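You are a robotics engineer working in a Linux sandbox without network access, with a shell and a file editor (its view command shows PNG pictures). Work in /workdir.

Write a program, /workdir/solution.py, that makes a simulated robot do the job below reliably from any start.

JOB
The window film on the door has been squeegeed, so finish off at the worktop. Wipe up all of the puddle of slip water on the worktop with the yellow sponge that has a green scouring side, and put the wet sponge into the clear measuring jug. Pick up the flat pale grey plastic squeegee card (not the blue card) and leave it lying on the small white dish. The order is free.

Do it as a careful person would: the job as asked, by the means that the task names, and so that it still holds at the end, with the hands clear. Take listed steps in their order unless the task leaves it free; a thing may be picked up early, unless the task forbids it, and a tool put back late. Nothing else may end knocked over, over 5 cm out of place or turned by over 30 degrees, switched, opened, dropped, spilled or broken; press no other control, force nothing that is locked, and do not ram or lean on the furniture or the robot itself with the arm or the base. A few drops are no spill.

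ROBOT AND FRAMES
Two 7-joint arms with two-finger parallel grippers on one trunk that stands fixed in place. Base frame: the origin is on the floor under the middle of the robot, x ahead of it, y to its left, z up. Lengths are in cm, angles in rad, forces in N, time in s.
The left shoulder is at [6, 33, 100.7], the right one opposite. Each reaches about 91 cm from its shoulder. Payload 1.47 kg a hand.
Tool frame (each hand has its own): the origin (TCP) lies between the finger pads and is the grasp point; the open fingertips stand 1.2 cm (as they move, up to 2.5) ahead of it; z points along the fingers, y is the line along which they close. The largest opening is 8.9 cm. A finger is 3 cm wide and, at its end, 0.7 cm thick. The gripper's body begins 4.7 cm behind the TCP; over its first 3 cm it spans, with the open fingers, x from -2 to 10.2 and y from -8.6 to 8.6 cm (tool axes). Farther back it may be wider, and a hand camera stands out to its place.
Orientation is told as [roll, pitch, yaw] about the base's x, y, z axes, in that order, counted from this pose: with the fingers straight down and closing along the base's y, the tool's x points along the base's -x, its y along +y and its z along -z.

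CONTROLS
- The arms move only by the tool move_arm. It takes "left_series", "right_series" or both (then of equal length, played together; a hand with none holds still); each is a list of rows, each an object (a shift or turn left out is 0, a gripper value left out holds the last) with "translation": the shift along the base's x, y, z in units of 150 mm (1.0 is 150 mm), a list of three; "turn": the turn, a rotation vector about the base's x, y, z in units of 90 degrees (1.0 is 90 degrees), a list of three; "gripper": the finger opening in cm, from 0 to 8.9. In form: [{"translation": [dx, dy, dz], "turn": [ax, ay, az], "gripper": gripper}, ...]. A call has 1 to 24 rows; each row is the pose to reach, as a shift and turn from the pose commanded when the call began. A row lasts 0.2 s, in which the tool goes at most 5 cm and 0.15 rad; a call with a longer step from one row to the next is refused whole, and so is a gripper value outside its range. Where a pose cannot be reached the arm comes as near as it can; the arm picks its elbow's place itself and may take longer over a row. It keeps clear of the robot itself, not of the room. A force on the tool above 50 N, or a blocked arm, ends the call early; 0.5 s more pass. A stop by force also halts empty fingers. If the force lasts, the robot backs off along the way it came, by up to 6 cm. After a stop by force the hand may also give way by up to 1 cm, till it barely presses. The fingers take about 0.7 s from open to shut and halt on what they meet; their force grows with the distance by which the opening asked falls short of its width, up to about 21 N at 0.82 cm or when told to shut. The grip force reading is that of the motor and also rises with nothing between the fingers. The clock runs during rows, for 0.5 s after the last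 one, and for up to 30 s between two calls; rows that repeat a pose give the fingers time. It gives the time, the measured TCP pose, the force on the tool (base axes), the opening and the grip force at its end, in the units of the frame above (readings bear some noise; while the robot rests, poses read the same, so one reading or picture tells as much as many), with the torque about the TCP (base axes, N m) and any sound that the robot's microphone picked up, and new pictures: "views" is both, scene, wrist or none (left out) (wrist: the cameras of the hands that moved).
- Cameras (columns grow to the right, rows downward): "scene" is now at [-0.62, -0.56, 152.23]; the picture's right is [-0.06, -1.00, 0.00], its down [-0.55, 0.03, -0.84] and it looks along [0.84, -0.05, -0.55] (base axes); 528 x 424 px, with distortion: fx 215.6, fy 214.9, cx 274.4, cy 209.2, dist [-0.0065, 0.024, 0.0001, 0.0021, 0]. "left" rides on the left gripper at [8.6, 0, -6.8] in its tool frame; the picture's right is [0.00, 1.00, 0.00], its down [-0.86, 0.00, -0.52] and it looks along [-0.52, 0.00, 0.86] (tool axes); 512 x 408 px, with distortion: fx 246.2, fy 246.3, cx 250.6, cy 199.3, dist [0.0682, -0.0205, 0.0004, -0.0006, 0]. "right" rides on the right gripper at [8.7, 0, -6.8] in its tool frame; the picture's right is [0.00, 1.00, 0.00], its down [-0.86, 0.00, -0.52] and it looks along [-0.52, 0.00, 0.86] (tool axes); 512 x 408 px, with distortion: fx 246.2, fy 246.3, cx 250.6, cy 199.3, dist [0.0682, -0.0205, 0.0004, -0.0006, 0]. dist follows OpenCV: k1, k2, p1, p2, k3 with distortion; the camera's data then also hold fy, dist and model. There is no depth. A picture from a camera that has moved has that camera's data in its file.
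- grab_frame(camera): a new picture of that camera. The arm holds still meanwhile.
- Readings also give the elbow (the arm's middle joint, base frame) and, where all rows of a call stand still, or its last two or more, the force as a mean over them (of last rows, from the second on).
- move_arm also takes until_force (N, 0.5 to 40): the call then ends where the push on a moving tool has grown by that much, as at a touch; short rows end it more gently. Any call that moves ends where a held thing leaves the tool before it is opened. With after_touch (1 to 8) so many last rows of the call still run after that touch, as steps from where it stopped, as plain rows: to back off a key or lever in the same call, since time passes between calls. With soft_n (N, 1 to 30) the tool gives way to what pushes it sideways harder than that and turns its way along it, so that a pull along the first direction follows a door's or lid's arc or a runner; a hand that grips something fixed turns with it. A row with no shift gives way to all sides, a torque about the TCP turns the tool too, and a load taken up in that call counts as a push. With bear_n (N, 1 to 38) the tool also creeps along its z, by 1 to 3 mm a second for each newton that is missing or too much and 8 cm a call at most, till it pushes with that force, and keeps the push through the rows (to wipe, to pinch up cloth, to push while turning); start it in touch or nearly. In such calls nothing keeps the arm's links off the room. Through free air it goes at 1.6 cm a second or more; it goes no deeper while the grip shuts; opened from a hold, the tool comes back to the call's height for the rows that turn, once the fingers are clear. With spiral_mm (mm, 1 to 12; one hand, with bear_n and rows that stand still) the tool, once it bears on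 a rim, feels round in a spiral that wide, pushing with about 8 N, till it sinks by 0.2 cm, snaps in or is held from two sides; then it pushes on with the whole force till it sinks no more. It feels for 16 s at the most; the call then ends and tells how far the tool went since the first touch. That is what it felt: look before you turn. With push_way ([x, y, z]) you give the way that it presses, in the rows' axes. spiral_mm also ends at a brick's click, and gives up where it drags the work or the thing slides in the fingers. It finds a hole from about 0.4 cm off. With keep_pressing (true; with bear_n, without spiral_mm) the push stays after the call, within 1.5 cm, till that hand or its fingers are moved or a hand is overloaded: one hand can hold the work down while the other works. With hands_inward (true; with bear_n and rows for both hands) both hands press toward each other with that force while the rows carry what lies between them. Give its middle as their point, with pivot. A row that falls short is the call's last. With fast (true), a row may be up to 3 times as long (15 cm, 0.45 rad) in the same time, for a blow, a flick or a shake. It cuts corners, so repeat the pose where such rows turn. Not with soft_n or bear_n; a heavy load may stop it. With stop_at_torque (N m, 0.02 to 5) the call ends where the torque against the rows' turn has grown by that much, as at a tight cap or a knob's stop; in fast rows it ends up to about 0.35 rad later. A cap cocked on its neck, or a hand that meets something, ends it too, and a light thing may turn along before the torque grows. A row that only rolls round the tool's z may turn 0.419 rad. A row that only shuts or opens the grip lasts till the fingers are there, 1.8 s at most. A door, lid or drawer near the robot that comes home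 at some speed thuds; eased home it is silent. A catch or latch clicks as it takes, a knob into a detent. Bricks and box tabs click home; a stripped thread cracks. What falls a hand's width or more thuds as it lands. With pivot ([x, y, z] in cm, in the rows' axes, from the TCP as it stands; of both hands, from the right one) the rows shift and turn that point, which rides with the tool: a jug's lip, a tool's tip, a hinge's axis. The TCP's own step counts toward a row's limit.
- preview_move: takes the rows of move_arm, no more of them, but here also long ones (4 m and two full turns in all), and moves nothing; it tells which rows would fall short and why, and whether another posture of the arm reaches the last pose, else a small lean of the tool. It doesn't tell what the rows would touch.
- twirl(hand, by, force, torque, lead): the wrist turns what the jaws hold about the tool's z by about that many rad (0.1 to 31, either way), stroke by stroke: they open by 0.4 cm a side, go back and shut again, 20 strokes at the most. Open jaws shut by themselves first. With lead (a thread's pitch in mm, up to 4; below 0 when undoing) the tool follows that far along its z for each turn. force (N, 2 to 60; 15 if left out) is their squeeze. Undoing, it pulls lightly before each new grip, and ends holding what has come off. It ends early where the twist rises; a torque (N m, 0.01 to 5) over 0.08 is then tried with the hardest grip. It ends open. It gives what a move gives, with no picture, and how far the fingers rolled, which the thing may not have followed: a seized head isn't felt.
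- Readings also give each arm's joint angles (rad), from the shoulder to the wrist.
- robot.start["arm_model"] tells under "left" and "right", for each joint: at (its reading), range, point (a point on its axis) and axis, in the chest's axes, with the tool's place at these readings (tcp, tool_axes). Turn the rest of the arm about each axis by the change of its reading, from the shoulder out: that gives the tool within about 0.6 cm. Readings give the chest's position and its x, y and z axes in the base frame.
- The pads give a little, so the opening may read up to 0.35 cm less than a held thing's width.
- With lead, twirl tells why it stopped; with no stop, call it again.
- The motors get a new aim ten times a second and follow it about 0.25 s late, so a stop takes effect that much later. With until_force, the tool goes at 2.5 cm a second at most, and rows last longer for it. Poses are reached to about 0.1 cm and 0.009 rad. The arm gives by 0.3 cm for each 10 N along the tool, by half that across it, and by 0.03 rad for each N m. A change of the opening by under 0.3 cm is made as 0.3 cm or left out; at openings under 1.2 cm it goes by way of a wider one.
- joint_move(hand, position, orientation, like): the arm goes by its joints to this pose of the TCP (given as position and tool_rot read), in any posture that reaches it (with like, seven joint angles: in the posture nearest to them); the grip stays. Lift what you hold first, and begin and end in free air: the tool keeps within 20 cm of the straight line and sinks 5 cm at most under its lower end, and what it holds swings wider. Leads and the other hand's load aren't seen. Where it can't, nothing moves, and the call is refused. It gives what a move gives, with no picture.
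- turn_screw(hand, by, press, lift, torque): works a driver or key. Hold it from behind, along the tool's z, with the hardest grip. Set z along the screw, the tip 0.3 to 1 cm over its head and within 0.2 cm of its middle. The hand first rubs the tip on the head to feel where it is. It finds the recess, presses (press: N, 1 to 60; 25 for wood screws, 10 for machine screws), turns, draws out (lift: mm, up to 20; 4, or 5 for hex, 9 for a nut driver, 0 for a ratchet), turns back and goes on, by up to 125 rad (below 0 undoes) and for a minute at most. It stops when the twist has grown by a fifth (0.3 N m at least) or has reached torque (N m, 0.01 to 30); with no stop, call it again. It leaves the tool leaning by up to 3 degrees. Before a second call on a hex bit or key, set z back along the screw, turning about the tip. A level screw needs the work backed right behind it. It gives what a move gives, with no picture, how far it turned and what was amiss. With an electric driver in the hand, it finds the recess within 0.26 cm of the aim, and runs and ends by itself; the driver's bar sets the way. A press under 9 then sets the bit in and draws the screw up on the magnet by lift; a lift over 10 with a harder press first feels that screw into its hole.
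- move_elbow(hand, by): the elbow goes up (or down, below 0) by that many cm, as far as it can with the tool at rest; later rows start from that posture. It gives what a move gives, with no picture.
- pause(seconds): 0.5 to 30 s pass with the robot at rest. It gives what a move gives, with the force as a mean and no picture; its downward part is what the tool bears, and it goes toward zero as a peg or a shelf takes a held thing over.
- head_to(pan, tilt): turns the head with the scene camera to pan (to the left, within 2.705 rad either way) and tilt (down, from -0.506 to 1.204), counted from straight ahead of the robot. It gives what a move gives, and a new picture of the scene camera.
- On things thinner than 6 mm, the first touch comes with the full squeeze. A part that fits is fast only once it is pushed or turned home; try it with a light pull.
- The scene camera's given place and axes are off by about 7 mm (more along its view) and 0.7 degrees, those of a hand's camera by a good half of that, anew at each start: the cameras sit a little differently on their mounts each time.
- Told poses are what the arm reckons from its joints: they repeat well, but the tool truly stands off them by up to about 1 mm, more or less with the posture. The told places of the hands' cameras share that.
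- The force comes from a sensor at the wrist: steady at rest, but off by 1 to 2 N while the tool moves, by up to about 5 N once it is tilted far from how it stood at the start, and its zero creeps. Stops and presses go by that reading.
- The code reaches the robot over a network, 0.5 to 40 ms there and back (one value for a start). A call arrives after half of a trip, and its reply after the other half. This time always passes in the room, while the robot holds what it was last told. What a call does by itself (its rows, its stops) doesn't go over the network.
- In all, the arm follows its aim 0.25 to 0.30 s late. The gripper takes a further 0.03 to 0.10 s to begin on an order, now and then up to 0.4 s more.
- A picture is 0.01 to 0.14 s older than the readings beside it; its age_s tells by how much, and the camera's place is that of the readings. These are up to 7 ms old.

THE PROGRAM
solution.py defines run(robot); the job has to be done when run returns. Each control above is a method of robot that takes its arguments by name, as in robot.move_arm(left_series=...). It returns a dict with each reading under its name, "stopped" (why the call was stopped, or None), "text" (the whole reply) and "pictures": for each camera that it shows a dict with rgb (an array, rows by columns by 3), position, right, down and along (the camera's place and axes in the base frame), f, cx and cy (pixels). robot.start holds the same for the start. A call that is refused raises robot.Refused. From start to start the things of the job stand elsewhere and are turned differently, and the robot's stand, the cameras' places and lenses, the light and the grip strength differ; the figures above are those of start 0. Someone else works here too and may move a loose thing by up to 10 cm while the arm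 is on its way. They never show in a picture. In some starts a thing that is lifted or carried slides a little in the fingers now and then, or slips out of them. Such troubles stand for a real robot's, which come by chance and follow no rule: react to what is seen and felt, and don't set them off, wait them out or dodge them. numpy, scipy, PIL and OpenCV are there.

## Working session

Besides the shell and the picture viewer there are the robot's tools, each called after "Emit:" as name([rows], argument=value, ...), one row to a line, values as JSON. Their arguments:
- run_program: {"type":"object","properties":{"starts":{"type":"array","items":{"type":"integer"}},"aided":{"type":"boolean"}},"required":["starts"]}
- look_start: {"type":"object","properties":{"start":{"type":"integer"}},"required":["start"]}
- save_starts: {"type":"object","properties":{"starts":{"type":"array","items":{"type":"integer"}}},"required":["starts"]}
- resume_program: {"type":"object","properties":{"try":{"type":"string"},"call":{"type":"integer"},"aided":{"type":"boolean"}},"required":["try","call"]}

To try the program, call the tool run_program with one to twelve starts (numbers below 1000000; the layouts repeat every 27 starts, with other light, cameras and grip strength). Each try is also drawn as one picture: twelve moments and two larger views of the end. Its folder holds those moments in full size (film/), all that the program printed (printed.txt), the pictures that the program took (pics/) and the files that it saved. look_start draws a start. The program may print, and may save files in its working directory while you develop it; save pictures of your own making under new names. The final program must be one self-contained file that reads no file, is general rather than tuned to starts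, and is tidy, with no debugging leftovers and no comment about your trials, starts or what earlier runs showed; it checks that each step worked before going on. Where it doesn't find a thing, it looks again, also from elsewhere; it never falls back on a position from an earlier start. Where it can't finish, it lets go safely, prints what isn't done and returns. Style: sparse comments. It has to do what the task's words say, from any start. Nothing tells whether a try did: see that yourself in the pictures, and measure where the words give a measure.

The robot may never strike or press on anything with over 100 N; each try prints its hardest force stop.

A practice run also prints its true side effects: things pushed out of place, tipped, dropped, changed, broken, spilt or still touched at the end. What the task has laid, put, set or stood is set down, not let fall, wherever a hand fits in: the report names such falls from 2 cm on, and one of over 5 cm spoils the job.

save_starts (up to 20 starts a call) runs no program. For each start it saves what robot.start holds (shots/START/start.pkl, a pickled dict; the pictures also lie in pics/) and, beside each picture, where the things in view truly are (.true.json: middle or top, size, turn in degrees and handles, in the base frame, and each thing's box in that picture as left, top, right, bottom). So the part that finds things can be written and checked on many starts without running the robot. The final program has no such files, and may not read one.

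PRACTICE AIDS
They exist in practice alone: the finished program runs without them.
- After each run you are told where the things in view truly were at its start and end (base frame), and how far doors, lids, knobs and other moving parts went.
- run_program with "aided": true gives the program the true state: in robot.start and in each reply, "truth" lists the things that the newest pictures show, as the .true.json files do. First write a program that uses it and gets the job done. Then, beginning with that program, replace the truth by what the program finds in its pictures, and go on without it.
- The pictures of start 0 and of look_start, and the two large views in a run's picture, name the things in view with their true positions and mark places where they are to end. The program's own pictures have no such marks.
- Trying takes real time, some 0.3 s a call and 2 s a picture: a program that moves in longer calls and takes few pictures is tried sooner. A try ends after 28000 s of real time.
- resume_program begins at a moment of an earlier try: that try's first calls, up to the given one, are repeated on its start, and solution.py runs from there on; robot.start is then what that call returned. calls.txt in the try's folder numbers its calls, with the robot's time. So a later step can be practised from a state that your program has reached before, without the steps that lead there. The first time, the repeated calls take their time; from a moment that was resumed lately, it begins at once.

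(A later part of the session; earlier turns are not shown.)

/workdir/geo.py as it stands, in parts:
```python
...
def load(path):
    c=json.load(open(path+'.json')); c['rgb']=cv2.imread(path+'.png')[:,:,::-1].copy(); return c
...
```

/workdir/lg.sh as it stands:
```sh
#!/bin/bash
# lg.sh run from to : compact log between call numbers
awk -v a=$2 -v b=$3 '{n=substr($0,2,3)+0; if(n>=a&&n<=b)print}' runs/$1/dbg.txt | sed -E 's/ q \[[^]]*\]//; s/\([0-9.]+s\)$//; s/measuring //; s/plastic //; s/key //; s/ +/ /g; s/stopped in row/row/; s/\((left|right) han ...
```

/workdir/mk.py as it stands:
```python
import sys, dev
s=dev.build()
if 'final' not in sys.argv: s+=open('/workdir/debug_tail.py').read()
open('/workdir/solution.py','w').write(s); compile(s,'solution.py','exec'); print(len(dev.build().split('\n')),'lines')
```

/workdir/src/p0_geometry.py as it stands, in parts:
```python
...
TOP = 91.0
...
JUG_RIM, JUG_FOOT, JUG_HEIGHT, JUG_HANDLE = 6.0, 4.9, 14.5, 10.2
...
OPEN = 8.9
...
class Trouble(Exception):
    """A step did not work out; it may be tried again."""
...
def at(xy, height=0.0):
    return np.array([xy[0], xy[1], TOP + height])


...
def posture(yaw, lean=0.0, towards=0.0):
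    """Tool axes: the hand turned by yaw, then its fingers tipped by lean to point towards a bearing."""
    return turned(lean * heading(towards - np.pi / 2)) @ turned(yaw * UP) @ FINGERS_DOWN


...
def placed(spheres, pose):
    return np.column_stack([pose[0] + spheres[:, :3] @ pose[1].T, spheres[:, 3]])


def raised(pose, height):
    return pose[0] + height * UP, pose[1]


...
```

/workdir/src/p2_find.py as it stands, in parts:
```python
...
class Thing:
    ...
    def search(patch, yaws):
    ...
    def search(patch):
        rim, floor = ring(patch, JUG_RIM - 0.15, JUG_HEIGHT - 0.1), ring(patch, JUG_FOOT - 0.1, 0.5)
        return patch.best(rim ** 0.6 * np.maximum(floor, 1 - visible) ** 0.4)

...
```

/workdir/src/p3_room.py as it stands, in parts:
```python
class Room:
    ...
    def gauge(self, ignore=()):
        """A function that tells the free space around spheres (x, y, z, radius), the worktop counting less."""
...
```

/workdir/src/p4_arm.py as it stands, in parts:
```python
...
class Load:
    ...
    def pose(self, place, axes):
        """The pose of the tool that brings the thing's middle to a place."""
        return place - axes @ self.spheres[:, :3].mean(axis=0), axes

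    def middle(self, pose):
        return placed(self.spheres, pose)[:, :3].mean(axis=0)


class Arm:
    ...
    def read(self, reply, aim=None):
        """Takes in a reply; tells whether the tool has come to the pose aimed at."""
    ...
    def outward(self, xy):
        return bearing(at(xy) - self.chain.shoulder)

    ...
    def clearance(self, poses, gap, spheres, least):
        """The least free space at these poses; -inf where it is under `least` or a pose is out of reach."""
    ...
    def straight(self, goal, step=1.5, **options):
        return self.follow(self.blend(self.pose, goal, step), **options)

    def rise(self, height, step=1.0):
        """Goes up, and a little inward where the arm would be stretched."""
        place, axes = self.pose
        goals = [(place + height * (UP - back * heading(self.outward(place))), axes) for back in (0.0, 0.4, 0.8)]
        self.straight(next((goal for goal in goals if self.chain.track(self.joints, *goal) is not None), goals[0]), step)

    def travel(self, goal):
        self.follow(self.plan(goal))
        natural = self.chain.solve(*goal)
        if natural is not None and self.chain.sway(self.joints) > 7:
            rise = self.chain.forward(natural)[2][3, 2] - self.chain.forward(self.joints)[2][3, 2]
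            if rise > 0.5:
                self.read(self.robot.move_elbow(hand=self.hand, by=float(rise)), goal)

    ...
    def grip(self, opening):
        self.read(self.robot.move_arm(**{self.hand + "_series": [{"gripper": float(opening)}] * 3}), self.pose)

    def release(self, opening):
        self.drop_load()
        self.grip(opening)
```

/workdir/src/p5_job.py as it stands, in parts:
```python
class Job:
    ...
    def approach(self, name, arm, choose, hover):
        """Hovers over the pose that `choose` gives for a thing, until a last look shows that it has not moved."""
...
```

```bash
            choices.append((min(free, 2.5) - 0.2 * abs(swing), poses))
            if free > 2.5:
                break
        free, poses = max(choices, key=lambda choice: choice[0])
        if free == -np.inf:
            raise Trouble("there is no room to wipe")
        return poses

    def wipe(self, wet):
        arm, poses = self.left, self.strokes(wet)
        arm.travel(raised(poses[0], 2.0))
        arm.straight(raised(poses[0], -0.35), step=0.15, touch=4)
        sink = np.clip(arm.pose[0][2] - poses[0][0][2] - 0.2, -0.45, 0.3)
        corners = [raised(pose, sink) for pose in poses * 3]
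        arm.follow([pose for a, b in zip([arm.pose] + corners, corners) for pose in arm.blend(a, b, 1.0)])
        arm.rise(2.5, step=0.7)

    def step_aside(self):
        """Takes the sponge out of the way, so that both cameras see where the puddle was."""
        arm, gap = self.left, self.room.gauge()
        for distance, swing in product((16, 13, 20), (-0.6, -1.0, -0.2, -1.5, 0.3, 0.8, -2.0, 1.4)):
            spot = at(self.puddle, 4.5) - distance * heading(arm.outward(self.puddle) + swing)
            pose = self.wiping_pose(spot, arm.outward(spot))
            if self.room.inland(spot) > 5 and arm.clearance([pose], gap, arm.spheres(), 3.0) > 0:
                return arm.travel(pose)
        raise Trouble("there is no room to step aside")

    def water_left(self):
        self.step_aside()
        hand = placed(self.left.spheres(), self.left.pose)
        views = [self.left.look(), self.right.look().without(hand)]
        self.right.travel(self.right.look_pose(self.puddle + [10, -16], 30) or raised(self.right.station, -8))
        views.append(self.right.look().without(hand))
        self.right.retire()
        found = self.room.water(views, Patch.around(self.puddle, 16, 0.2))
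        return [wet for wet in found if apart(wet.mean(axis=0), self.puddle) < 11]

    def puddle_step(self):
        if self.left.load is None:
            self.locate("jug", self.left)
            self.take_sponge()
        for wet in self.water:
            self.wipe(wet)
        self.water = self.water_left()
        return not self.water

    # The jug

    def jug_pose(self):
        """A low pose at which the hand can let the sponge go, end first, inside the jug."""
        arm, jug = self.left, self.things["jug"]
        gap, spheres = self.room.gauge(), arm.spheres(arm.load.thing.size[1] + 0.4)
        depths = np.arange(0, 16, 0.25)
        for least, lean, swing in product((0.35, 0.0), (0.5, 0.6, 0.7, 0.8), (-0.55, 0.55, -1.0, 1.0, -1.5, 1.5)):
            yaw = arm.outward(jug.xy) + swing
            hover = arm.load.pose(at(jug.xy, JUG_HEIGHT + 7.0), posture(yaw, lean, yaw))
            free = np.minimum.accumulate(gap(np.array([placed(spheres, raised(hover, -depth)) for depth in depths])))
            depth = depths[free > least].max(initial=0)
            if depth > 8 and arm.clearance([hover, raised(hover, -depth)], gap, spheres, least) > 0:
                return raised(hover, -depth)
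        raise Trouble("the jug cannot be reached")

    def put_in_jug(self):
        arm = self.left
        inside = self.jug_pose()
        hover = TOP + JUG_HEIGHT + 7.0 - arm.load.middle(inside)[2]
        if arm.pose[0][2] < inside[0][2] + hover - 2:
            arm.travel(raised(arm.pose, inside[0][2] + hover - arm.pose[0][2]))
        inside = self.approach("jug", arm, self.jug_pose, hover)
        if arm.straight(inside, step=0.5, touch=2.5):
            if arm.load.middle(arm.pose)[2] > TOP + JUG_HEIGHT:
                raise Trouble("the sponge caught on the jug")
            arm.rise(0.7)
        arm.release(arm.load.thing.size[1] + 0.4)
        arm.straight(raised(inside, hover))
        arm.grip(OPEN)

    def sponge_is_in_jug(self):
        view = self.locate("jug", self.left)
        patch = Patch.around(self.things["jug"].xy, JUG_FOOT, 0.2)
        return is_sponge(view.plan(patch, 5.0))[patch.allowed].mean() > 0.15

    def jug_step(self):
        if self.left.load is None:
            if self.sponge_is_in_jug():
                return True
            self.take_sponge()
        self.put_in_jug()
        return False

    # The whole job

    def back_off(self, arm):
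        """Goes up and clear after a mishap; an empty hand opens."""
        height = arm.pose[0][2] - TOP
        in_jug = "jug" in self.things and apart(arm.pose[0], self.things["jug"].xy) < JUG_RIM + 1
        clear = JUG_HEIGHT + 8 if in_jug else 6 if arm.load else 9
        if arm.load is None and height < 7:
            arm.grip(min(arm.opening + 1.5, OPEN))
        if height < clear - 0.5:
            arm.rise(clear - height)
        if arm.load is None:
            arm.grip(OPEN)

    def clear_away(self, arm):
        if arm.load is not None:
            self.lay_aside(arm)
        arm.retire()
        return True

    def persist(self, step, arm, tries):
        """Repeats a step until it tells that it is done."""
        for _ in range(tries):
            try:
                if step():
                    return True
            except (Trouble, self.robot.Refused) as trouble:
                print(f"Trying again: {trouble}.")
                with suppress(Trouble, self.robot.Refused):
                    self.back_off(arm)
        return False

    def work(self):
        """Does the job and returns what is left undone."""
        left, right = self.left, self.right
        if not self.persist(self.survey, left, 2):
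            return ["the worktop could not be looked over"]
        found = self.persist(self.find_puddle, left, 2)
        laid = self.persist(self.card_step, right, 9)
        self.persist(lambda: self.clear_away(right), right, 3)
        wiped = found and self.persist(self.puddle_step, left, 9)
        stowed = self.persist(self.jug_step, left, 9)
        clear = self.persist(lambda: self.clear_away(left), left, 3)
        laid = laid and self.persist(self.card_step, right, 5)
        clear = self.persist(lambda: self.clear_away(right), right, 3) and clear
        results = {"the card is not on the dish": laid, "the puddle is not all wiped up": wiped,
                   "the sponge is not in the jug": stowed, "a hand is not clear": clear}
        return [failing for failing, done in results.items() if not done]


def run(robot):
    undone = Job(robot).work()
    print(f"Not done: {'; '.join(undone)}." if undone else "Done.")
E
sed -i 's/^import copy$/import copy\nfrom contextlib import suppress/' src/p0_geometry.py
python3 - <<'E'
p='/workdir/debug_tail.py'; s=open(p).read()
s=s.replace('''h{v.size[2]:.1f}, s{v.score:.2f})"''','''h{v.size[2]:.1f}+{v.lift:.1f}, t{np.degrees(np.linalg.norm(v.tilt)):.0f}, s{v.score:.2f})"''')
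s=s.replace('staging_pose water_in jug_pose','staging_pose water_left find_puddle lay_aside jug_pose').replace('drop_in_jug recover','put_in_jug back_off')
s=s.replace('''        if not (name == "wiping_grasp" and len(a) > 1):\n    ''','')
open(p,'w').write(s)
E
python3 mk.py; python3 -c "
import json,glob
f=glob.glob('/workdir/shots/*/pics/*right.true.json')[0]; d=json.load(open(f)); print([t for t in (d if isinstance(d,list) else d['things']) if 'card' in t['name'] or 'pud' in t['name'] or 'spill' in t['name']])"
```

```text
class Patch:
    """A level grid of places over the worktop, of which the allowed ones are searched."""

    def __init__(self, low, high, step):
        sides = [np.arange(a, b + step / 2, step) for a, b in zip(low, high)]
        self.step = step
1103 lines
[{'name': 'plastic card', 'centre': [59.0, -13.9, 91.3], 'size': [10.0, 7.2, 0.7], 'yaw': -76.0, 'tilt': 0, 'foot_top_z': [91.0, 91.7], 'box': [214, 206, 270, 244]}]
```

```bash
cd /workdir && python3 - <<'E'
p='src/p5_job.py'; s=open(p).read()
old=s[s.index("    def jug_pose"):s.index("    def sponge_is_in_jug")]
new='''    def reach_down(self, hover, gap):
        """How far the hand can sink from a pose over the jug and still let the sponge go."""
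        spheres = self.left.spheres(self.left.load.thing.size[1] + 0.4)
        depths = np.arange(0, 16, 0.25)
        free = np.minimum.accumulate(gap(np.array([placed(spheres, raised(hover, -depth)) for depth in depths])))
        return depths[free > 0.35].max(initial=0)

    def jug_pose(self):
        """A pose over the jug from which the sponge goes deep into it, end first."""
        arm, jug, gap = self.left, self.things["jug"], self.room.gauge()
        for enough, lean, swing in product((8, 6), (0.5, 0.6, 0.7, 0.8), (-0.55, 0.55, -1.0, 1.0, -1.5, 1.5)):
            yaw = arm.outward(jug.xy) + swing
            hover = arm.load.pose(at(jug.xy, JUG_HEIGHT + 7.0), posture(yaw, lean, yaw))
            depth = self.reach_down(hover, gap)
            if depth > enough and arm.clearance([hover, raised(hover, -depth)], gap, arm.spheres(), 0.0) > 0:
                return hover
        raise Trouble("the jug cannot be reached")

    def put_in_jug(self):
        arm = self.left
        below_rim = TOP + JUG_HEIGHT + 4.0 - arm.load.middle(arm.pose)[2]
        if below_rim > 0:
            arm.travel(raised(arm.pose, below_rim))
        hover = self.approach("jug", arm, self.jug_pose, 0.0)
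        if arm.straight(raised(hover, -self.reach_down(hover, self.room.gauge())), step=0.5, touch=2.5):
            if arm.load.middle(arm.pose)[2] > TOP + JUG_HEIGHT:
                raise Trouble("the sponge caught on the jug")
            arm.rise(0.7)
        arm.release(arm.load.thing.size[1] + 0.4)
        arm.straight(hover)
        arm.grip(OPEN)

'''
s=s.replace(old,new); open(p,'w').write(s)
E
cat > rep.py <<'E'
import sys,glob,re,os
import numpy as np
for d in sorted(glob.glob(f'/workdir/runs/{sys.argv[1]}_start*'),key=lambda s:int(s.split('start')[1])):
    L=open(d+'/dbg.txt').read().split('\n'); P=open(d+'/printed.txt').read().strip().split('\n')
    t=[l for l in L if l.startswith('[')][-1][:12]
    J3=max(abs(float(m.split(',')[2])) for l in L for m in re.findall(r' q \[([^]]*)\]',l))
    n=lambda k:sum(k in l for l in L)
    ev=[]; last={}; held=set()
    for l in L:
        c=l[1:4].strip()
        if 'take_card ->' in l: held.add('card')
        if re.search(r' move_arm left .* o [345]\.',l): held.add('sponge')
        for nm,v in re.findall(r'(sponge|jug|card|dish)\[([-0-9., ]+)\]',l):
            v=np.array([float(x) for x in v.split(',')])
            if nm in last and nm not in held and np.linalg.norm(v[:2]-last[nm][:2])>0.8: ev.append(f'{c}:{nm} moved {np.linalg.norm(v[:2]-last[nm][:2]):.1f}')
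            last[nm]=v
        if 'RAISED' in l and (not ev or not ev[-1].startswith(c+':!')): ev.append(c+':!'+l.split('RAISED')[1][10:70].rstrip("')"))
        if 'heard' in l: ev.append(c+':'+l.split('heard')[1][:40])
    print(os.path.basename(d)[9:],P[-1][:80],t,f"fetch{n('staging_pose')} wipe{n('] wipe ')} elb{n('move_elbow')} J3={J3}",'|','; '.join(ev[:int(sys.argv[2]) if len(sys.argv)>2 else 8]))
E
python3 rep.py 014 4; python3 mk.py
```

```text
54 Done. [100  210.3] fetch1 wipe1 elb3 J3=0.9 | 35:!could not line up with the dish; 45:!stopped in row 14 (right hand): the held thing left the tool
55 <run_path>.Trouble: no free way [139  266.1] fetch0 wipe0 elb20 J3=0.7 | 35:!could not line up with the dish; 68:!could not line up with the dish; 101:!could not line up with the dish; 125:!could not line up with the dish
56 Done. [ 77  169.7] fetch1 wipe1 elb2 J3=2.9 | 
58 Done. [ 74  163.7] fetch0 wipe1 elb0 J3=0.8 | 15:!stopped in row 5 (right hand): the held thing left the tool;
59 Done. [ 57  135.2] fetch0 wipe1 elb1 J3=1.5 | 15:!stopped in row 11 (right hand): the held thing left the tool; 16:!the arm fell short
60 Not done: the sponge is not in the jug [250  488.5] fetch0 wipe1 elb19 J3=1.8 | 73:!the jug is not to be seen; 95:!the jug is not to be seen; 117:!the jug is not to be seen; 139:!the jug is not to be seen
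61 Done. [ 74  161.0] fetch1 wipe1 elb1 J3=0.7 | 
62 Done. [ 74  163.8] fetch1 wipe1 elb1 J3=0.6 | 
63 Done. [ 76  168.5] fetch1 wipe1 elb3 J3=1.3 | 
1106 lines
```

Emit:
run_program(starts=[55,60,64,65,66,67,68,69,70,71,72,73], aided=true)

```text
start 55: the program ran to its end; ended at 169 s after 78 calls; force stops 0; side effects: none; picture: runs/015_start55/film.png
truly, at the start (base frame, cm): sponge middle [73.9, 13.2, 92.6]; measuring jug middle [67.3, 34.2, 98.2], turned 29.0 degrees; plastic card middle [69.2, -25.1, 91.3], turned 164.0 degrees; key dish middle [61.4, -42.0, 92.2], turned -23.0 degrees; rear ceiling lamp dimmer middle [46.9, 83.9, 115.2], turned to 189.0 degrees (shut 0.0, open 270.0); shelf lamp dimmer middle [50.4, 83.9, 115.2], turned to 0.0 degrees (shut 0.0, open 270.0); right wall lamp dimmer middle [54.0, 83.9, 121.4], turned to 194.4 degrees (shut 0.0, open 270.0); porch lamp dimmer middle [54.0, 83.9, 115.2], turned to 0.0 degrees (shut 0.0, open 270.0)
truly, at the end (base frame, cm): sponge middle [65.3, 33.8, 96.1]; measuring jug middle [67.3, 34.2, 98.2], turned 29.0 degrees; plastic card middle [61.5, -42.1, 93.7], turned 164.0 degrees; key dish middle [61.4, -42.0, 92.2], turned -23.0 degrees; sprayer trigger middle [83.5, 43.6, 111.5], turned to -0.0 degrees (shut 0.0, open 22.0); spray head middle [86.1, 44.6, 104.2], turned 20.0 degrees
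truly, parts that move: rear ceiling lamp dimmer turns from 0 (shut) to 270 (open) degrees: 189 at the start, 189 to 189 on the way, 189 at the end; shelf lamp dimmer turns from 0 (shut) to 270 (open) degrees: 0 at the start, 0 to 0 on the way, 0 at the end; right wall lamp dimmer turns from 0 (shut) to 270 (open) degrees: 194.4 at the start, 194.4 to 194.4 on the way, 194.4 at the end; porch lamp dimmer turns from 0 (shut) to 270 (open) degrees: 0 at the start, 0 to 0 on the way, 0 at the end; sprayer trigger turns from 0 (shut) to 22 (open) degrees: -0 at the start, -0 to -0 on the way, -0 at the end; tool drawer slides from 0 (shut) to 420 (open) mm: 0 at the start, 0 to 0 on the way, 0 at the end; tape drawer slides from 0 (shut) to 420 (open) mm: 0 at the start, 0 to 0 on the way, 0 at the end
Done.

start 60: the program ran to its end; ended at 148 s after 63 calls; force stops 0; side effects: none; picture: runs/015_start60/film.png
truly, at the start (base frame, cm): sponge middle [69.6, 9.4, 92.6]; measuring jug middle [81.3, 46.7, 98.2], turned -104.0 degrees; plastic card middle [60.6, -36.9, 91.3], turned 171.0 degrees; key dish middle [68.5, -23.0, 92.2], turned -45.0 degrees
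truly, at the end (base frame, cm): sponge middle [82.0, 49.0, 96.1]; measuring jug middle [81.1, 47.2, 98.2], turned -106.0 degrees; plastic card middle [68.5, -23.7, 93.7], turned 171.0 degrees; key dish middle [68.5, -23.0, 92.2], turned -45.0 degrees
truly, parts that move: tool drawer slides from 0 (shut) to 420 (open) mm: 0 at the start, 0 to 0 on the way, 0 at the end; sprayer trigger turns from 0 (shut) to 22 (open) degrees: -0 at the start, -0 to -0 on the way, -0 at the end; glass cleaner trigger turns from 0 (shut) to 20 (open) degrees: -0 at the start, -0 to -0 on the way, -0 at the end; tape drawer slides from 0 (shut) to 420 (open) mm: 0 at the start, 0 to 0 on the way, 0 at the end
Trying again: the held thing slipped out.
Done.

start 64: the program ran to its end; ended at 332 s after 168 calls; force stops 0; side effects: card was dropped, not set down; picture: runs/015_start64/film.png
truly, at the start (base frame, cm): sponge middle [53.6, 5.4, 92.6]; measuring jug middle [59.7, 32.6, 98.2], turned -31.0 degrees; plastic card middle [57.5, -30.4, 91.3], turned -28.0 degrees; key dish middle [61.1, -46.7, 92.2], turned -5.0 degrees
truly, at the end (base frame, cm): sponge middle [57.4, 34.0, 96.1]; measuring jug middle [59.6, 32.7, 98.2], turned -31.0 degrees; plastic card middle [70.9, -31.2, 91.3], turned -60.0 degrees; key dish middle [61.1, -46.7, 92.2], turned -5.0 degrees; sprayer trigger middle [86.2, 43.6, 111.5], turned to -0.0 degrees (shut 0.0, open 22.0)
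truly, parts that move: sprayer trigger turns from 0 (shut) to 22 (open) degrees: -0 at the start, -0 to -0 on the way, -0 at the end; tool drawer slides from 0 (shut) to 420 (open) mm: 0 at the start, 0 to 0 on the way, 0 at the end; tape drawer slides from 0 (shut) to 420 (open) mm: 0 at the start, 0 to 0 on the way, 0 at the end
Trying again: the held thing slipped out.
Trying again: the fingers missed the card's rib.
Trying again: the fingers missed the card's rib.
Trying again: the fingers missed the card's rib.
Trying again: the fingers missed the card's rib.
Trying again: the fingers missed the card's rib.
Trying again: the fingers missed the card's rib.
Trying again: the fingers missed the card's rib.
Trying again: the fingers missed the card's rib.
Not done: the card is not on the dish.

start 65: the program ran to its end; ended at 195 s after 70 calls; force stops 0; side effects: none; picture: runs/015_start65/film.png
truly, at the start (base frame, cm): sponge middle [60.6, 15.6, 92.6]; measuring jug middle [58.8, 41.4, 98.2], turned -23.0 degrees; plastic card middle [68.6, -35.8, 91.3], turned 13.0 degrees; key dish middle [67.7, -49.9, 92.2], turned 17.0 degrees
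truly, at the end (base frame, cm): sponge middle [59.3, 13.1, 92.6]; measuring jug middle [58.8, 41.4, 98.2], turned -23.0 degrees; plastic card middle [67.8, -49.7, 93.7], turned 13.0 degrees; key dish middle [67.7, -49.9, 92.2], turned 17.0 degrees; sprayer trigger middle [78.8, 43.6, 111.5], turned to -0.0 degrees (shut 0.0, open 22.0); spray head middle [81.4, 44.6, 104.2], turned 20.0 degrees
truly, parts that move: sprayer trigger turns from 0 (shut) to 22 (open) degrees: -0 at the start, -0 to -0 on the way, -0 at the end; tool drawer slides from 0 (shut) to 420 (open) mm: 0 at the start, 0 to 0 on the way, 0 at the end; tape drawer slides from 0 (shut) to 420 (open) mm: 0 at the start, 0 to 0 on the way, 0 at the end
Trying again: there is no free way.
Trying again: there is no free way.
Trying again: there is no free way.
Trying again: there is no free way.
Trying again: there is no free way.
Trying again: there is no free way.
Trying again: there is no free way.
Trying again: there is no free way.
Trying again: there is no free way.
Not done: the sponge is not in the jug.

start 66: the program ran to its end; ended at 466 s after 250 calls; force stops 0; side effects: card was dropped, not set down; picture: runs/015_start66/film.png
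truly, at the start (base frame, cm): sponge middle [54.8, 8.4, 92.6]; measuring jug middle [74.4, 23.3, 98.2], turned 114.0 degrees; plastic card middle [53.4, -2.2, 91.3], turned 12.0 degrees; key dish middle [57.6, -20.0, 92.2], turned 24.0 degrees
truly, at the end (base frame, cm): sponge middle [71.3, 15.8, 92.6]; measuring jug middle [75.0, 25.3, 98.2], turned 128.0 degrees; plastic card middle [58.8, -27.8, 92.9], turned 31.0 degrees; key dish middle [57.6, -20.0, 92.2], turned 24.0 degrees; sprayer trigger middle [82.2, 47.1, 111.5], turned to -0.0 degrees (shut 0.0, open 22.0); spray head middle [84.8, 48.1, 104.2], turned 20.0 degrees
truly, parts that move: sprayer trigger turns from 0 (shut) to 22 (open) degrees: -0 at the start, -0 to -0 on the way, -0 at the end; tool drawer slides from 0 (shut) to 420 (open) mm: 0 at the start, 0 to 0 on the way, 0 at the end; tape drawer slides from 0 (shut) to 420 (open) mm: 0 at the start, 0 to 0 on the way, 0 at the end; glass cleaner trigger turns from 0 (shut) to 20 (open) degrees: -0 at the start, -0 to -0 on the way, -0 at the end
Trying again: the held thing slipped out.
Trying again: the held thing slipped out.
Trying again: the held thing slipped out.
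Trying again: the held thing slipped out.
Trying again: the hand does not line up with the dish.
Trying again: the held thing slipped out.
Trying again: the held thing slipped out.
Trying again: the hand does not line up with the card.
Trying again: the hand does not line up with the card.
Trying again: the hand does not line up with the jug.
Trying again: the hand does not line up with the jug.
Trying again: the jug cannot be reached.
Trying again: the jug cannot be reached.
Trying again: the jug cannot be reached.
Trying again: the jug cannot be reached.
Trying again: the jug cannot be reached.
Trying again: the jug cannot be reached.
Trying again: the jug cannot be reached.
Not done: the card is not on the dish; the sponge is not in the jug.

start 67: the program ran to its end; ended at 238 s after 117 calls; force stops 0; side effects: none; picture: runs/015_start67/film.png
truly, at the start (base frame, cm): sponge middle [66.3, 27.6, 92.6]; measuring jug middle [65.7, 52.4, 98.2], turned 37.0 degrees; plastic card middle [52.7, 7.2, 91.3], turned 32.0 degrees; key dish middle [68.3, -26.1, 92.2], turned 38.0 degrees
truly, at the end (base frame, cm): sponge middle [63.7, 51.6, 96.1]; measuring jug middle [65.6, 52.4, 98.2], turned 37.0 degrees; plastic card middle [68.7, -26.6, 93.7], turned 31.0 degrees; key dish middle [68.3, -26.1, 92.2], turned 38.0 degrees; sprayer trigger middle [82.2, 52.2, 111.5], turned to -0.0 degrees (shut 0.0, open 22.0)
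truly, parts that move: sprayer trigger turns from 0 (shut) to 22 (open) degrees: -0 at the start, -0 to -0 on the way, -0 at the end; tool drawer slides from 0 (shut) to 420 (open) mm: 0 at the start, 0 to 0 on the way, 0 at the end; tape drawer slides from 0 (shut) to 420 (open) mm: 0 at the start, 0 to 0 on the way, 0 at the end; glass cleaner trigger turns from 0 (shut) to 20 (open) degrees: -0 at the start, -0 to -0 on the way, -0 at the end
Trying again: the hand does not line up with the dish.
Trying again: the hand does not line up with the dish.
Trying again: the held thing slipped out.
Done.

start 68: the program ran to its end; ended at 203 s after 96 calls; force stops 0; side effects: none; picture: runs/015_start68/film.png
truly, at the start (base frame, cm): sponge middle [54.9, 14.0, 92.6]; measuring jug middle [55.0, 32.5, 98.2], turned -75.0 degrees; plastic card middle [59.7, -20.9, 91.3], turned -55.0 degrees; key dish middle [62.1, -40.1, 92.2], turned 170.0 degrees
truly, at the end (base frame, cm): sponge middle [53.8, 34.3, 96.1]; measuring jug middle [54.9, 32.5, 98.2], turned -74.0 degrees; plastic card middle [62.2, -39.8, 93.7], turned -12.0 degrees; key dish middle [62.1, -40.1, 92.2], turned 170.0 degrees; sprayer trigger middle [79.6, 38.6, 111.5], turned to -0.0 degrees (shut 0.0, open 22.0); spray head middle [82.2, 39.6, 104.2], turned 20.0 degrees
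truly, parts that move: sprayer trigger turns from 0 (shut) to 22 (open) degrees: -0 at the start, -0 to -0 on the way, -0 at the end; tool drawer slides from 0 (shut) to 420 (open) mm: 0 at the start, 0 to 0 on the way, 0 at the end; tape drawer slides from 0 (shut) to 420 (open) mm: 0 at the start, 0 to 0 on the way, 0 at the end; porch lamp dimmer turns from 0 (shut) to 270 (open) degrees: 0 at the start, 0 to 0 on the way, 0 at the end
Trying again: the held thing slipped out.
Done.

start 69: the program ran to its end; ended at 222 s after 80 calls; force stops 0; side effects: none; picture: runs/015_start69/film.png
truly, at the start (base frame, cm): sponge middle [84.7, 27.3, 92.6]; measuring jug middle [66.1, 34.6, 98.2], turned 124.0 degrees; plastic card middle [52.1, -33.9, 91.3], turned 153.0 degrees; key dish middle [70.1, -46.1, 92.2], turned 80.0 degrees
truly, at the end (base frame, cm): sponge middle [59.1, 12.9, 92.6]; measuring jug middle [66.1, 34.6, 98.2], turned 124.0 degrees; plastic card middle [69.8, -46.6, 93.7], turned 153.0 degrees; key dish middle [70.1, -46.1, 92.2], turned 80.0 degrees
truly, parts that move: tool drawer slides from 0 (shut) to 420 (open) mm: 0 at the start, 0 to 0 on the way, 0 at the end; sprayer trigger turns from 0 (shut) to 22 (open) degrees: -0 at the start, -0 to -0 on the way, -0 at the end; tape drawer slides from 0 (shut) to 420 (open) mm: 0 at the start, 0 to 0 on the way, 0 at the end
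Trying again: there is no free way.
Trying again: there is no free way.
Trying again: there is no free way.
Trying again: there is no free way.
Trying again: there is no free way.
Trying again: there is no free way.
Trying again: there is no free way.
Trying again: there is no free way.
Trying again: there is no free way.
Not done: the sponge is not in the jug.

start 70: the program ran to its end; ended at 432 s after 227 calls; force stops 0; side effects: card was dropped, not set down; picture: runs/015_start70/film.png
truly, at the start (base frame, cm): sponge middle [58.6, 31.4, 92.6]; measuring jug middle [72.5, 51.5, 98.2], turned -47.0 degrees; plastic card middle [57.5, -16.3, 91.3], turned 46.0 degrees; key dish middle [56.0, -34.4, 92.2], turned 160.0 degrees
truly, at the end (base frame, cm): sponge middle [70.8, 52.6, 96.1]; measuring jug middle [72.5, 51.5, 98.2], turned -46.0 degrees; plastic card middle [67.1, -42.0, 91.3], turned 162.0 degrees; key dish middle [56.0, -34.4, 92.2], turned 160.0 degrees
truly, parts that move: tool drawer slides from 0 (shut) to 420 (open) mm: 0 at the start, 0 to 0 on the way, 0 at the end; tape drawer slides from 0 (shut) to 420 (open) mm: 0 at the start, 0 to 0 on the way, 0 at the end; sprayer trigger turns from 0 (shut) to 22 (open) degrees: -0 at the start, -0 to -0 on the way, -0 at the end
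Trying again: the hand does not line up with the dish.
Trying again: the hand does not line up with the dish.
Trying again: the hand does not line up with the dish.
Trying again: the hand does not line up with the dish.
Trying again: the hand does not line up with the dish.
Trying again: the hand does not line up with the dish.
Trying again: the hand does not line up with the dish.
Trying again: the hand does not line up with the dish.
Trying again: the held thing slipped out.
Not done: the card is not on the dish.

start 71: the program ran to its end; ended at 414 s after 227 calls; force stops 0; side effects: key dish broken; card was dropped, not set down; picture: runs/015_start71/film.png
truly, at the start (base frame, cm): sponge middle [58.6, 23.9, 92.6]; measuring jug middle [77.3, 23.8, 98.2], turned 146.0 degrees; plastic card middle [66.2, -20.9, 91.3], turned -127.0 degrees; key dish middle [57.7, -40.0, 92.2], turned 84.0 degrees; shelf lamp dimmer middle [50.4, 83.9, 115.2], turned to 0.0 degrees (shut 0.0, open 270.0); porch lamp dimmer middle [54.0, 83.9, 115.2], turned to 0.0 degrees (shut 0.0, open 270.0)
truly, at the end (base frame, cm): sponge middle [77.7, 23.3, 96.1]; measuring jug middle [77.3, 23.8, 98.2], turned 146.0 degrees; plastic card middle [58.1, -7.5, 91.3], turned -169.0 degrees; key dish middle [70.7, 784.4, -6000.7], turned -153.0 degrees; sprayer trigger middle [87.2, 46.7, 111.5], turned to -0.0 degrees (shut 0.0, open 22.0)
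truly, parts that move: shelf lamp dimmer turns from 0 (shut) to 270 (open) degrees: 0 at the start, 0 to 0 on the way, 0 at the end; porch lamp dimmer turns from 0 (shut) to 270 (open) degrees: 0 at the start, 0 to 0 on the way, 0 at the end; sprayer trigger turns from 0 (shut) to 22 (open) degrees: -0 at the start, -0 to -0 on the way, -0 at the end; tool drawer slides from 0 (shut) to 420 (open) mm: 0 at the start, 0 to 0 on the way, 0 at the end; tape drawer slides from 0 (shut) to 420 (open) mm: 0 at the start, 0 to 0 on the way, 0 at the end; glass cleaner trigger turns from 0 (shut) to 20 (open) degrees: -0 at the start, -0 to -0 on the way, -0 at the end
Trying again: the held thing slipped out.
Trying again: the held thing slipped out.
Trying again: the fingers met something on their way down.
Trying again: the dish is not to be seen.
Trying again: the held thing slipped out.
Trying again: the dish is not to be seen.
Trying again: the dish is not to be seen.
Trying again: the dish is not to be seen.
Trying again: the dish is not to be seen.
Not done: the card is not on the dish.

start 72: the program ran to its end; ended at 162 s after 74 calls; force stops 0; side effects: none; picture: runs/015_start72/film.png
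truly, at the start (base frame, cm): sponge middle [55.8, 14.9, 92.6]; measuring jug middle [64.4, 46.6, 98.2], turned -1.0 degrees; plastic card middle [53.0, -29.4, 91.3], turned 88.0 degrees; key dish middle [61.6, -44.6, 92.2], turned 146.0 degrees
truly, at the end (base frame, cm): sponge middle [62.7, 46.7, 96.1]; measuring jug middle [64.1, 46.6, 98.2], turned -3.0 degrees; plastic card middle [61.0, -44.8, 93.7], turned 91.0 degrees; key dish middle [61.6, -44.6, 92.2], turned 146.0 degrees; sprayer trigger middle [82.2, 47.1, 111.5], turned to -0.0 degrees (shut 0.0, open 22.0); spray head middle [84.8, 48.1, 104.2], turned 20.0 degrees
truly, parts that move: sprayer trigger turns from 0 (shut) to 22 (open) degrees: -0 at the start, -0 to -0 on the way, -0 at the end; tool drawer slides from 0 (shut) to 420 (open) mm: 0 at the start, 0 to 0 on the way, 0 at the end; tape drawer slides from 0 (shut) to 420 (open) mm: 0 at the start, 0 to 0 on the way, 0 at the end
Trying again: the held thing slipped out.
Done.

start 73: the program ran to its end; ended at 297 s after 154 calls; force stops 0; side effects: none; picture: runs/015_start73/film.png
truly, at the start (base frame, cm): sponge middle [69.6, 14.4, 92.6]; measuring jug middle [58.4, 41.9, 98.2], turned -163.0 degrees; plastic card middle [57.3, -24.9, 91.3], turned -146.0 degrees; key dish middle [66.8, -41.6, 92.2], turned -44.0 degrees
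truly, at the end (base frame, cm): sponge middle [59.3, 42.9, 96.1]; measuring jug middle [58.3, 42.1, 98.2], turned -164.0 degrees; plastic card middle [62.7, -33.6, 91.3], turned -151.0 degrees; key dish middle [66.8, -41.7, 92.2], turned -45.0 degrees; sprayer trigger middle [78.5, 43.6, 111.5], turned to -0.0 degrees (shut 0.0, open 22.0); spray head middle [81.1, 44.6, 104.2], turned 20.0 degrees
truly, parts that move: sprayer trigger turns from 0 (shut) to 22 (open) degrees: -0 at the start, -0 to -0 on the way, -0 at the end; tool drawer slides from 0 (shut) to 420 (open) mm: 0 at the start, 0 to 0 on the way, 0 at the end; tape drawer slides from 0 (shut) to 420 (open) mm: 0 at the start, 0 to 0 on the way, 0 at the end
Trying again: the fingers missed the card's rib.
Trying again: the held thing slipped out.
Trying again: the fingers missed the card's rib.
Trying again: the fingers missed the card's rib.
Trying again: the fingers missed the card's rib.
Trying again: the fingers missed the card's rib.
Trying again: the fingers missed the card's rib.
Trying again: the fingers missed the card's rib.
Trying again: the fingers missed the card's rib.
Not done: the card is not on the dish.
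```

```bash
cd /workdir && python3 rep.py 015 12 | cut -c1-420; ./lg.sh 015_start71 8 48 | sed -E 's/sponge\[[^]]*\] jug\[[^]]*\] //' | head -80
```

```text
55 Done. [ 78  168.5] fetch1 wipe1 elb0 J3=0.4 | 
60 Done. [ 63  147.5] fetch0 wipe1 elb2 J3=1.1 | 15:!the held thing slipped out
64 Not done: the card is not on the dish. [168  331.6] fetch0 wipe1 elb5 J3=2.9 | 25:!the held thing slipped out; 35:!the fingers missed the card's rib"; 47:!the fingers missed the card's rib"; 59:!the fingers missed the card's rib"; 71:!the fingers missed the card's rib"; 83:!the fingers missed the card's rib"; 95:!the fingers missed the card's rib"; 107:!the fingers missed the card's rib"; 119:!the fingers missed t
65 Not done: the sponge is not in the jug. [ 70  194.9] fetch0 wipe1 elb1 J3=2.9 | 59:!there is no free way; 60:!there is no free way
66 Not done: the card is not on the dish; the sponge is not in the jug. [250  465.6] fetch1 wipe1 elb2 J3=0.5 | 14:!the held thing slipped out; 32:!the held thing slipped out; 56:: thud; 56:!the held thing slipped out; 74:: thud; 74:!the held thing slipped out; 105:!the hand does not line up with the dish; 108:!the held thing slipped out; 126:!the held thing slipped out; 150:!the hand does not line up with the card; 
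67 Done. [117  237.9] fetch1 wipe1 elb1 J3=0.9 | 34:!the hand does not line up with the dish; 54:!the hand does not line up with the dish; 57:!the held thing slipped out
68 Done. [ 96  203.3] fetch1 wipe1 elb0 J3=0.3 | 21:!the held thing slipped out
69 Not done: the sponge is not in the jug. [ 80  222.2] fetch1 wipe1 elb2 J3=1.8 | 68:!there is no free way; 69:!there is no free way
70 Not done: the card is not on the dish. [227  431.9] fetch0 wipe1 elb4 J3=2.9 | 34:!the hand does not line up with the dish; 54:!the hand does not line up with the dish; 74:!the hand does not line up with the dish; 94:!the hand does not line up with the dish; 114:!the hand does not line up with the dish; 134:!the hand does not line up with the dish; 154:!the hand does not line up with the dish; 174:!the hand does n
71 Not done: the card is not on the dish. [227  414.2] fetch1 wipe1 elb4 J3=2.9 | 17:: thud; 17:!the held thing slipped out; 39:!the held thing slipped out; 49:!the fingers met something on their way down; 64:dish moved 11.1; 65:: crash; 66:dish moved 831.6; 72:!the dish is not to be seen; 81:: thud; 81:!the held thing slipped out; 103:!the dish is not to be seen; 125:!the dish is not to be seen
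72 Done. [ 74  162.5] fetch1 wipe1 elb1 J3=0.5 | 15:!the held thing slipped out; 16:!stopped in row 1 (right hand): the held thing left the tool;
73 Not done: the card is not on the dish. [154  297.2] fetch0 wipe1 elb1 J3=2.1 | 13:!the fingers missed the card's rib"; 18:card moved 1.2; 27:!the held thing slipped out; 37:!the fingers missed the card's rib"; 49:!the fingers missed the card's rib"; 61:!the fingers missed the card's rib"; 73:!the fingers missed the card's rib"; 85:!the fingers missed the card's rib"; 97:!the fingers missed the card's rib"; 109:!th
8 pic right card[66.2, -20.9, 91.3] dish[57.7, -40.0, 92.2]
8 card 0.7 -> Thing([ 66.3 -20.8], 232, h0.3+0.0, t0, s0.93) 
8 card_grasp -> [ 67.1 -21.4 93.8] yaw-128 lean0>90 
9 right 2 [67.07, -21.42, 98.24] F [0.2, -0.4, 0.2] o 8.88 0.1 
10 right 5 [67.08, -21.41, 96.69] F [0.0, 0.1, 0.1] o 3.36 0.0 
11 right 5 [67.12, -21.37, 94.93] F [0.0, 0.0, 0.2] o 3.36 0.1 
12 right 22 [67.13, -21.45, 93.8] F [-0.3, 0.2, 0.8] o 3.36 0.0 row 15 : touch
13 right 3 [67.12, -21.42, 93.92] F [0.1, 0.4, 2.6] o 0.79 21.7 
14 right 7 [67.06, -21.39, 96.83] F [0.1, 0.1, 0.0] o 0.79 22.1 
14 take_card -> None 
14 dish_pose -> [ 58.7 -40.5 96.2] yaw-127 lean0>143 
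15 right 11 [58.68, -40.55, 98.74] F [0.0, 0.1, -0.3] o 0.79 22.3 
16 pic right card[58.0, -40.2, 96.1] dish[57.7, -40.0, 92.2]
16 dish 0.35 -> Thing([ 58. -40.], 0, h2.3+0.0, t0, s0.38) 
17 right 16 [57.06, -17.61, 118.5] F [-1.0, 0.7, 0.0] o 0.0 17.5 row 16 : the held thing left the tool; the commanded heard: thud
17 lay_card RAISED Trouble('the held thing slipped out')
18 right 3 [57.07, -17.64, 118.5] F [-0.9, 0.7, -0.1] o 8.88 0.0 
18 back_off -> None 
19 right 11 [49.86, -20.47, 118.56] F [-0.4, 0.4, -0.6] o 8.88 0.1 
20 pic right card[59.8, -17.4, 91.3] dish[57.7, -40.0, 92.2]
20 card 0.85 -> Thing([ 59.9 -17.4], 144, h0.3+0.0, t0, s0.93) 
20 dish 0.85 -> Thing([ 57.7 -39.9], 0, h2.3+0.0, t0, s0.97) 
20 card_is_on_dish -> False 
20 card_grasp -> [ 59.3 -18.2 93.8] yaw144 lean0>90 
21 right 11 [59.28, -18.26, 98.18] F [0.0, 0.1, 0.3] o 8.88 0.1 
22 pic right card[59.8, -17.4, 91.3] dish[57.7, -40.0, 92.2]
22 card 0.7 -> Thing([ 59.8 -17.4], 144, h0.3+0.0, t0, s0.94) 
22 card_grasp -> [ 59.2 -18.2 93.8] yaw144 lean0>90 
23 right 2 [59.18, -18.24, 98.26] F [0.0, 0.0, 0.1] o 8.88 0.1 
24 right 5 [59.2, -18.27, 96.73] F [-0.1, 0.0, -0.1] o 3.41 0.1 
25 right 5 [59.24, -18.24, 94.94] F [-0.1, 0.0, 0.0] o 3.41 0.1 
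26 right 22 [59.28, -18.24, 93.82] F [-0.1, 0.1, 0.7] o 3.41 0.0 row 16 : touch
27 right 3 [59.29, -18.22, 93.91] F [1.0, 0.2, 2.7] o 0.79 22.3 
28 right 7 [59.19, -18.25, 96.78] F [0.1, 0.3, 0.1] o 0.79 22.3 
28 take_card -> None 
28 dish_pose -> [ 57.2 -40.7 96.2] yaw144 lean0>-54 
29 right 12 [57.13, -40.73, 98.76] F [0.0, 0.0, 0.0] o 0.79 22.5 
30 pic right card[57.5, -40.2, 96.2] dish[57.7, -40.0, 92.2]
30 dish 0.35 -> Thing([ 57.7 -40.1], 0, h2.3+0.0, t0, s0.45) 
31 right 14 [56.93, -17.62, 118.54] F [-0.8, 0.5, -0.3] o 0.79 22.0 
32 pic right card[58.4, -18.1, 116.4] dish[57.7, -40.0, 92.2]
32 dish 0.85 -> Thing([ 57.8 -39.9], 0, h2.3+0.0, t0, s0.97) 
32 dish_pose -> [ 57.3 -40.7 96.2] yaw144 lean0>-54 
33 right 14 [57.2, -40.72, 98.68] F [0.0, 0.1, -0.1] o 0.79 21.8 
34 pic right card[57.5, -40.1, 96.1] dish[57.7, -40.0, 92.2]
34 dish 0.35 -> Thing([ 57.7 -40.1], 0, h2.3+0.0, t0, s0.48) 
35 right 14 [57.0, -17.71, 118.5] F [-1.0, 0.9, -0.3] o 0.79 22.3 
36 pic right card[58.5, -18.2, 116.3] dish[57.7, -40.0, 92.2]
36 dish 0.85 -> Thing([ 57.8 -40. ], 0, h2.3+0.0, t0, s0.97) 
36 dish_pose -> [ 57.3 -40.8 96.2] yaw144 lean0>-54 
37 right 14 [57.21, -40.86, 98.69] F [0.0, 0.4, -0.5] o 0.79 22.2 
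38 pic right card[57.5, -40.3, 96.1] dish[57.7, -40.0, 92.2]
38 dish 0.35 -> Thing([ 57.7 -40.1], 0, h2.3+0.0, t0, s0.39) 
39 right 14 [57.13, -33.23, 105.27] F [-0.3, 0.2, 0.2] o 0.0 18.3 row 5 : the held thing left the tool; the commanded 
39 lay_card RAISED Trouble('the held thing slipped out')
40 right 3 [57.14, -33.22, 105.28] F [-0.6, 0.5, 0.2] o 8.88 0.0 
40 back_off -> None 
41 right 8 [48.71, -32.81, 118.53] F [-0.9, 0.7, -0.6] o 8.88 0.1 
42 pic right card[59.9, -30.8, 92.7] dish[57.7, -40.0, 92.2]
42 card 0.85 -> Thing([ 60.2 -30.8], 134, h0.3+0.0, t0, s0.78) 
42 dish 0.85 -> Thing([ 57.8 -40.1], 0, h2.3+0.0, t0, s0.88) 
42 card_is_on_dish -> False 
42 card_grasp -> [ 59.5 -31.5 93.8] yaw134 lean0>90 
43 right 11 [59.43, -31.5, 98.28] F [-0.2, 0.2, 0.2] o 8.88 0.1 
44 pic right card[59.9, -30.8, 92.7] dish[57.7, -40.0, 92.2]
44 card 0.7 -> Thing([ 59.1 -30.3], 310, h0.3+0.0, t0, s0.63) 
44 card_grasp -> [ 59.8 -29.7 93.8] yaw131 lean0>90 
45 right 2 [59.79, -29.67, 98.3] F [-0.3, 0.0, 0.4] o 8.88 0.0 
46 pic right card[59.9, -30.8, 92.7] dish[57.7, -40.0, 92.2]
46 card 0.7 -> Thing([ 59.1 -30.6], 129, h0.3+0.0, t0, s0.61) 
46 card_grasp -> [ 58.3 -31.2 93.8] yaw129 lean0>90 
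47 right 3 [58.26, -31.15, 98.32] F [-0.3, 0.2, 0.1] o 8.88 0.1 
48 right 5 [58.29, -31.15, 96.77] F [-0.2, 0.2, 0.2] o 3.36 0.1 
```

```bash
cd /workdir && ./lg.sh 015_start71 49 68 | sed -E 's/sponge\[[^]]*\] jug\[[^]]*\] //' | head -50; ls runs/015_start71/pics | grep png | head -24 | tr '\n' ' '; grep -n "left the tool" runs/015_start*/dbg.txt | sed -E 's/ q \[[^]]*\]//; s/runs.015_start//; s/dbg.txt:[0-9]+//; s/ +/ /g; s/the held.*commanded//' | cut -c1-150
```

```text
49 right 5 [58.38, -31.04, 95.37] F [-0.3, 0.4, 0.1] o 3.36 0.1 row 5 : touch
49 take_card RAISED Trouble('the fingers met something on their way down')
50 right 3 [58.39, -31.04, 95.36] F [-0.2, 0.3, -0.1] o 4.87 0.1 
51 right 6 [58.39, -31.06, 100.08] F [0.1, 0.2, 0.0] o 4.87 0.1 
52 right 3 [58.39, -31.06, 100.07] F [-0.1, 0.4, -0.2] o 8.88 0.0 
52 back_off -> None 
53 right 11 [49.7, -30.97, 118.58] F [-0.5, 0.4, -0.3] o 8.88 0.0 
54 pic right card[60.1, -30.3, 92.6] dish[57.6, -40.2, 92.2]
54 card 0.85 -> Thing([ 60.4 -30.4], 135, h0.3+0.0, t0, s0.79) 
54 dish 0.85 -> Thing([ 57.7 -40.3], 0, h2.3+0.0, t0, s0.94) 
54 card_is_on_dish -> False 
54 card_grasp -> [ 59.7 -31.1 93.8] yaw135 lean0>90 
55 right 11 [59.7, -31.11, 98.24] F [-0.1, 0.1, -0.2] o 8.88 0.1 
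56 pic right card[60.1, -30.3, 92.6] dish[57.6, -40.2, 92.2]
56 card 0.7 -> Thing([ 59.5 -30.1], 132, h0.3+0.0, t0, s0.69) 
56 card_grasp -> [ 58.8 -30.8 93.8] yaw132 lean0>90 
57 right 2 [58.75, -30.78, 98.3] F [0.2, 0.6, 0.3] o 8.88 0.0 
58 right 5 [58.76, -30.78, 96.76] F [0.0, 0.2, 0.0] o 3.36 0.1 
59 right 5 [58.77, -30.8, 94.99] F [0.0, 0.4, 0.0] o 3.36 0.0 
60 right 22 [58.82, -30.77, 93.8] F [-0.3, 0.1, 0.9] o 3.36 0.0 row 16 : touch
61 right 3 [58.82, -30.77, 93.84] F [0.3, 0.2, 1.0] o 0.79 22.0 
62 right 7 [58.77, -30.78, 96.84] F [-0.1, 0.3, -0.5] o 0.79 21.8 
62 take_card -> None 
62 dish_pose -> [ 57. -41. 96.2] yaw132 lean0>222 
63 right 6 [56.99, -41.0, 98.76] F [0.0, 0.2, -0.4] o 0.79 22.0 
64 pic right card[57.9, -41.1, 96.2] dish[48.8, -46.9, 86.1]
64 dish 0.35 -> Thing([ 57.4 -41.2], 0, h2.3+0.0, t0, s0.05) 
65 right 14 [57.05, -18.04, 118.61] F [-0.9, 0.5, -0.2] o 0.79 21.6 heard: crash
66 pic right card[59.0, -18.9, 116.9] dish[70.7, 784.4, -6000.7]
66 dish 0.85 -> Thing([ 58.8 -28.6], 0, h2.3+0.0, t0, s0.08) 
67 right 10 [64.95, -10.74, 118.54] F [-0.4, 0.7, -0.4] o 0.79 21.9 
68 pic right card[66.8, -9.9, 116.8] dish[70.7, 784.4, -6000.7]
68 dish 0.85 -> Thing([ 77.2 -15.2], 0, h2.3+0.0, t0, s0.08) 
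000_left.png 000_right.png 000_scene.png 002_left.png 005_right.png 007_right.png 010_right.png 020_right.png 025_right.png 028_right.png 038_right.png 040_right.png 043_right.png 045_right.png 048_right.png 053_right.png 055_right.png 058_right.png 068_right.png 070_right.png 080_right.png 083_right.png 085_right.png 087_right.png 60/:[ 15 30.6] move_arm right 9 [68.5, -23.79, 98.72] F [0.1, -0.2, 0.3] o 0.0 21.0 stopped in row 9 (right hand):  
64/:[ 25 45.1] move_arm right 13 [62.27, -35.68, 108.22] F [0.9, -0.4, 0.4] o 0.0 21.6 stopped in row 6 (right hand):  
66/:[ 14 27.1] move_arm right 7 [53.18, -1.19, 96.57] F [-0.4, 0.0, -0.2] o 0.0 21.1 stopped in row 6 (right hand):  
66/:[ 32 59.6] move_arm right 14 [57.47, -20.91, 100.66] F [0.0, 0.0, 0.6] o 0.0 22.6 stopped in row 12 (right hand): 
66/:[ 56 101.4] move_arm right 14 [57.9, -29.39, 107.86] F [-0.3, -0.1, 0.1] o 0.0 21.6 stopped in row 8 (right hand):  heard: thud
66/:[ 74 133.5] move_arm right 14 [58.83, -37.06, 114.42] F [0.0, 0.1, 0.0] o 0.0 23.4 stopped in row 11 (right hand):  heard: thud
66/:[108 192.6] move_arm right 14 [57.75, -27.36, 105.98] F [-0.2, -0.3, 0.0] o 0.0 22.8 stopped in row 5 (right hand):  
66/:[126 222.2] move_arm right 14 [57.72, -27.66, 106.33] F [-0.4, 0.5, -0.1] o 0.0 22.9 stopped in row 6 (right hand):  
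67/:[ 57 103.4] move_arm right 14 [65.74, -28.41, 102.14] F [-0.3, 0.3, -0.4] o 0.0 22.4 stopped in row 3 (right hand):  
68/:[ 21 41.3] move_arm right 14 [58.0, -55.13, 112.96] F [0.2, 0.8, 0.7] o 0.0 22.7 stopped in row 10 (right hand): 
70/:[181 321.4] move_arm right 14 [51.95, -55.85, 118.58] F [0.7, -0.2, 0.5] o 0.0 22.5 stopped in row 14 (right hand):  heard: thud
71/:[ 17 34.4] move_arm right 16 [57.06, -17.61, 118.5] F [-1.0, 0.7, 0.0] o 0.0 17.5 stopped in row 16 (right hand):  heard: thud
71/:[ 39 73.7] move_arm right 14 [57.13, -33.23, 105.27] F [-0.3, 0.2, 0.2] o 0.0 18.3 stopped in row 5 (right hand):  
71/:[ 81 141.9] move_arm right 11 [63.89, -7.13, 118.6] F [0.4, 0.1, -0.5] o 0.0 17.3 stopped in row 11 (right hand):  heard: thud
72/:[ 16 31.7] move_arm right 3 [60.78, -44.68, 99.14] F [-0.3, 0.1, -0.2] o 0.0 21.6 stopped in row 1 (right hand):  
72/:[ 16 31.7] back_off Arm RAISED Trouble('stopped in row 1 (right hand):  pose is now the measured one')
73/:[ 27 51.3] move_arm right 9 [64.89, -38.04, 100.6] F [0.1, -0.4, -0.2] o 0.0 17.4 stopped in row 6 (right hand):  
```

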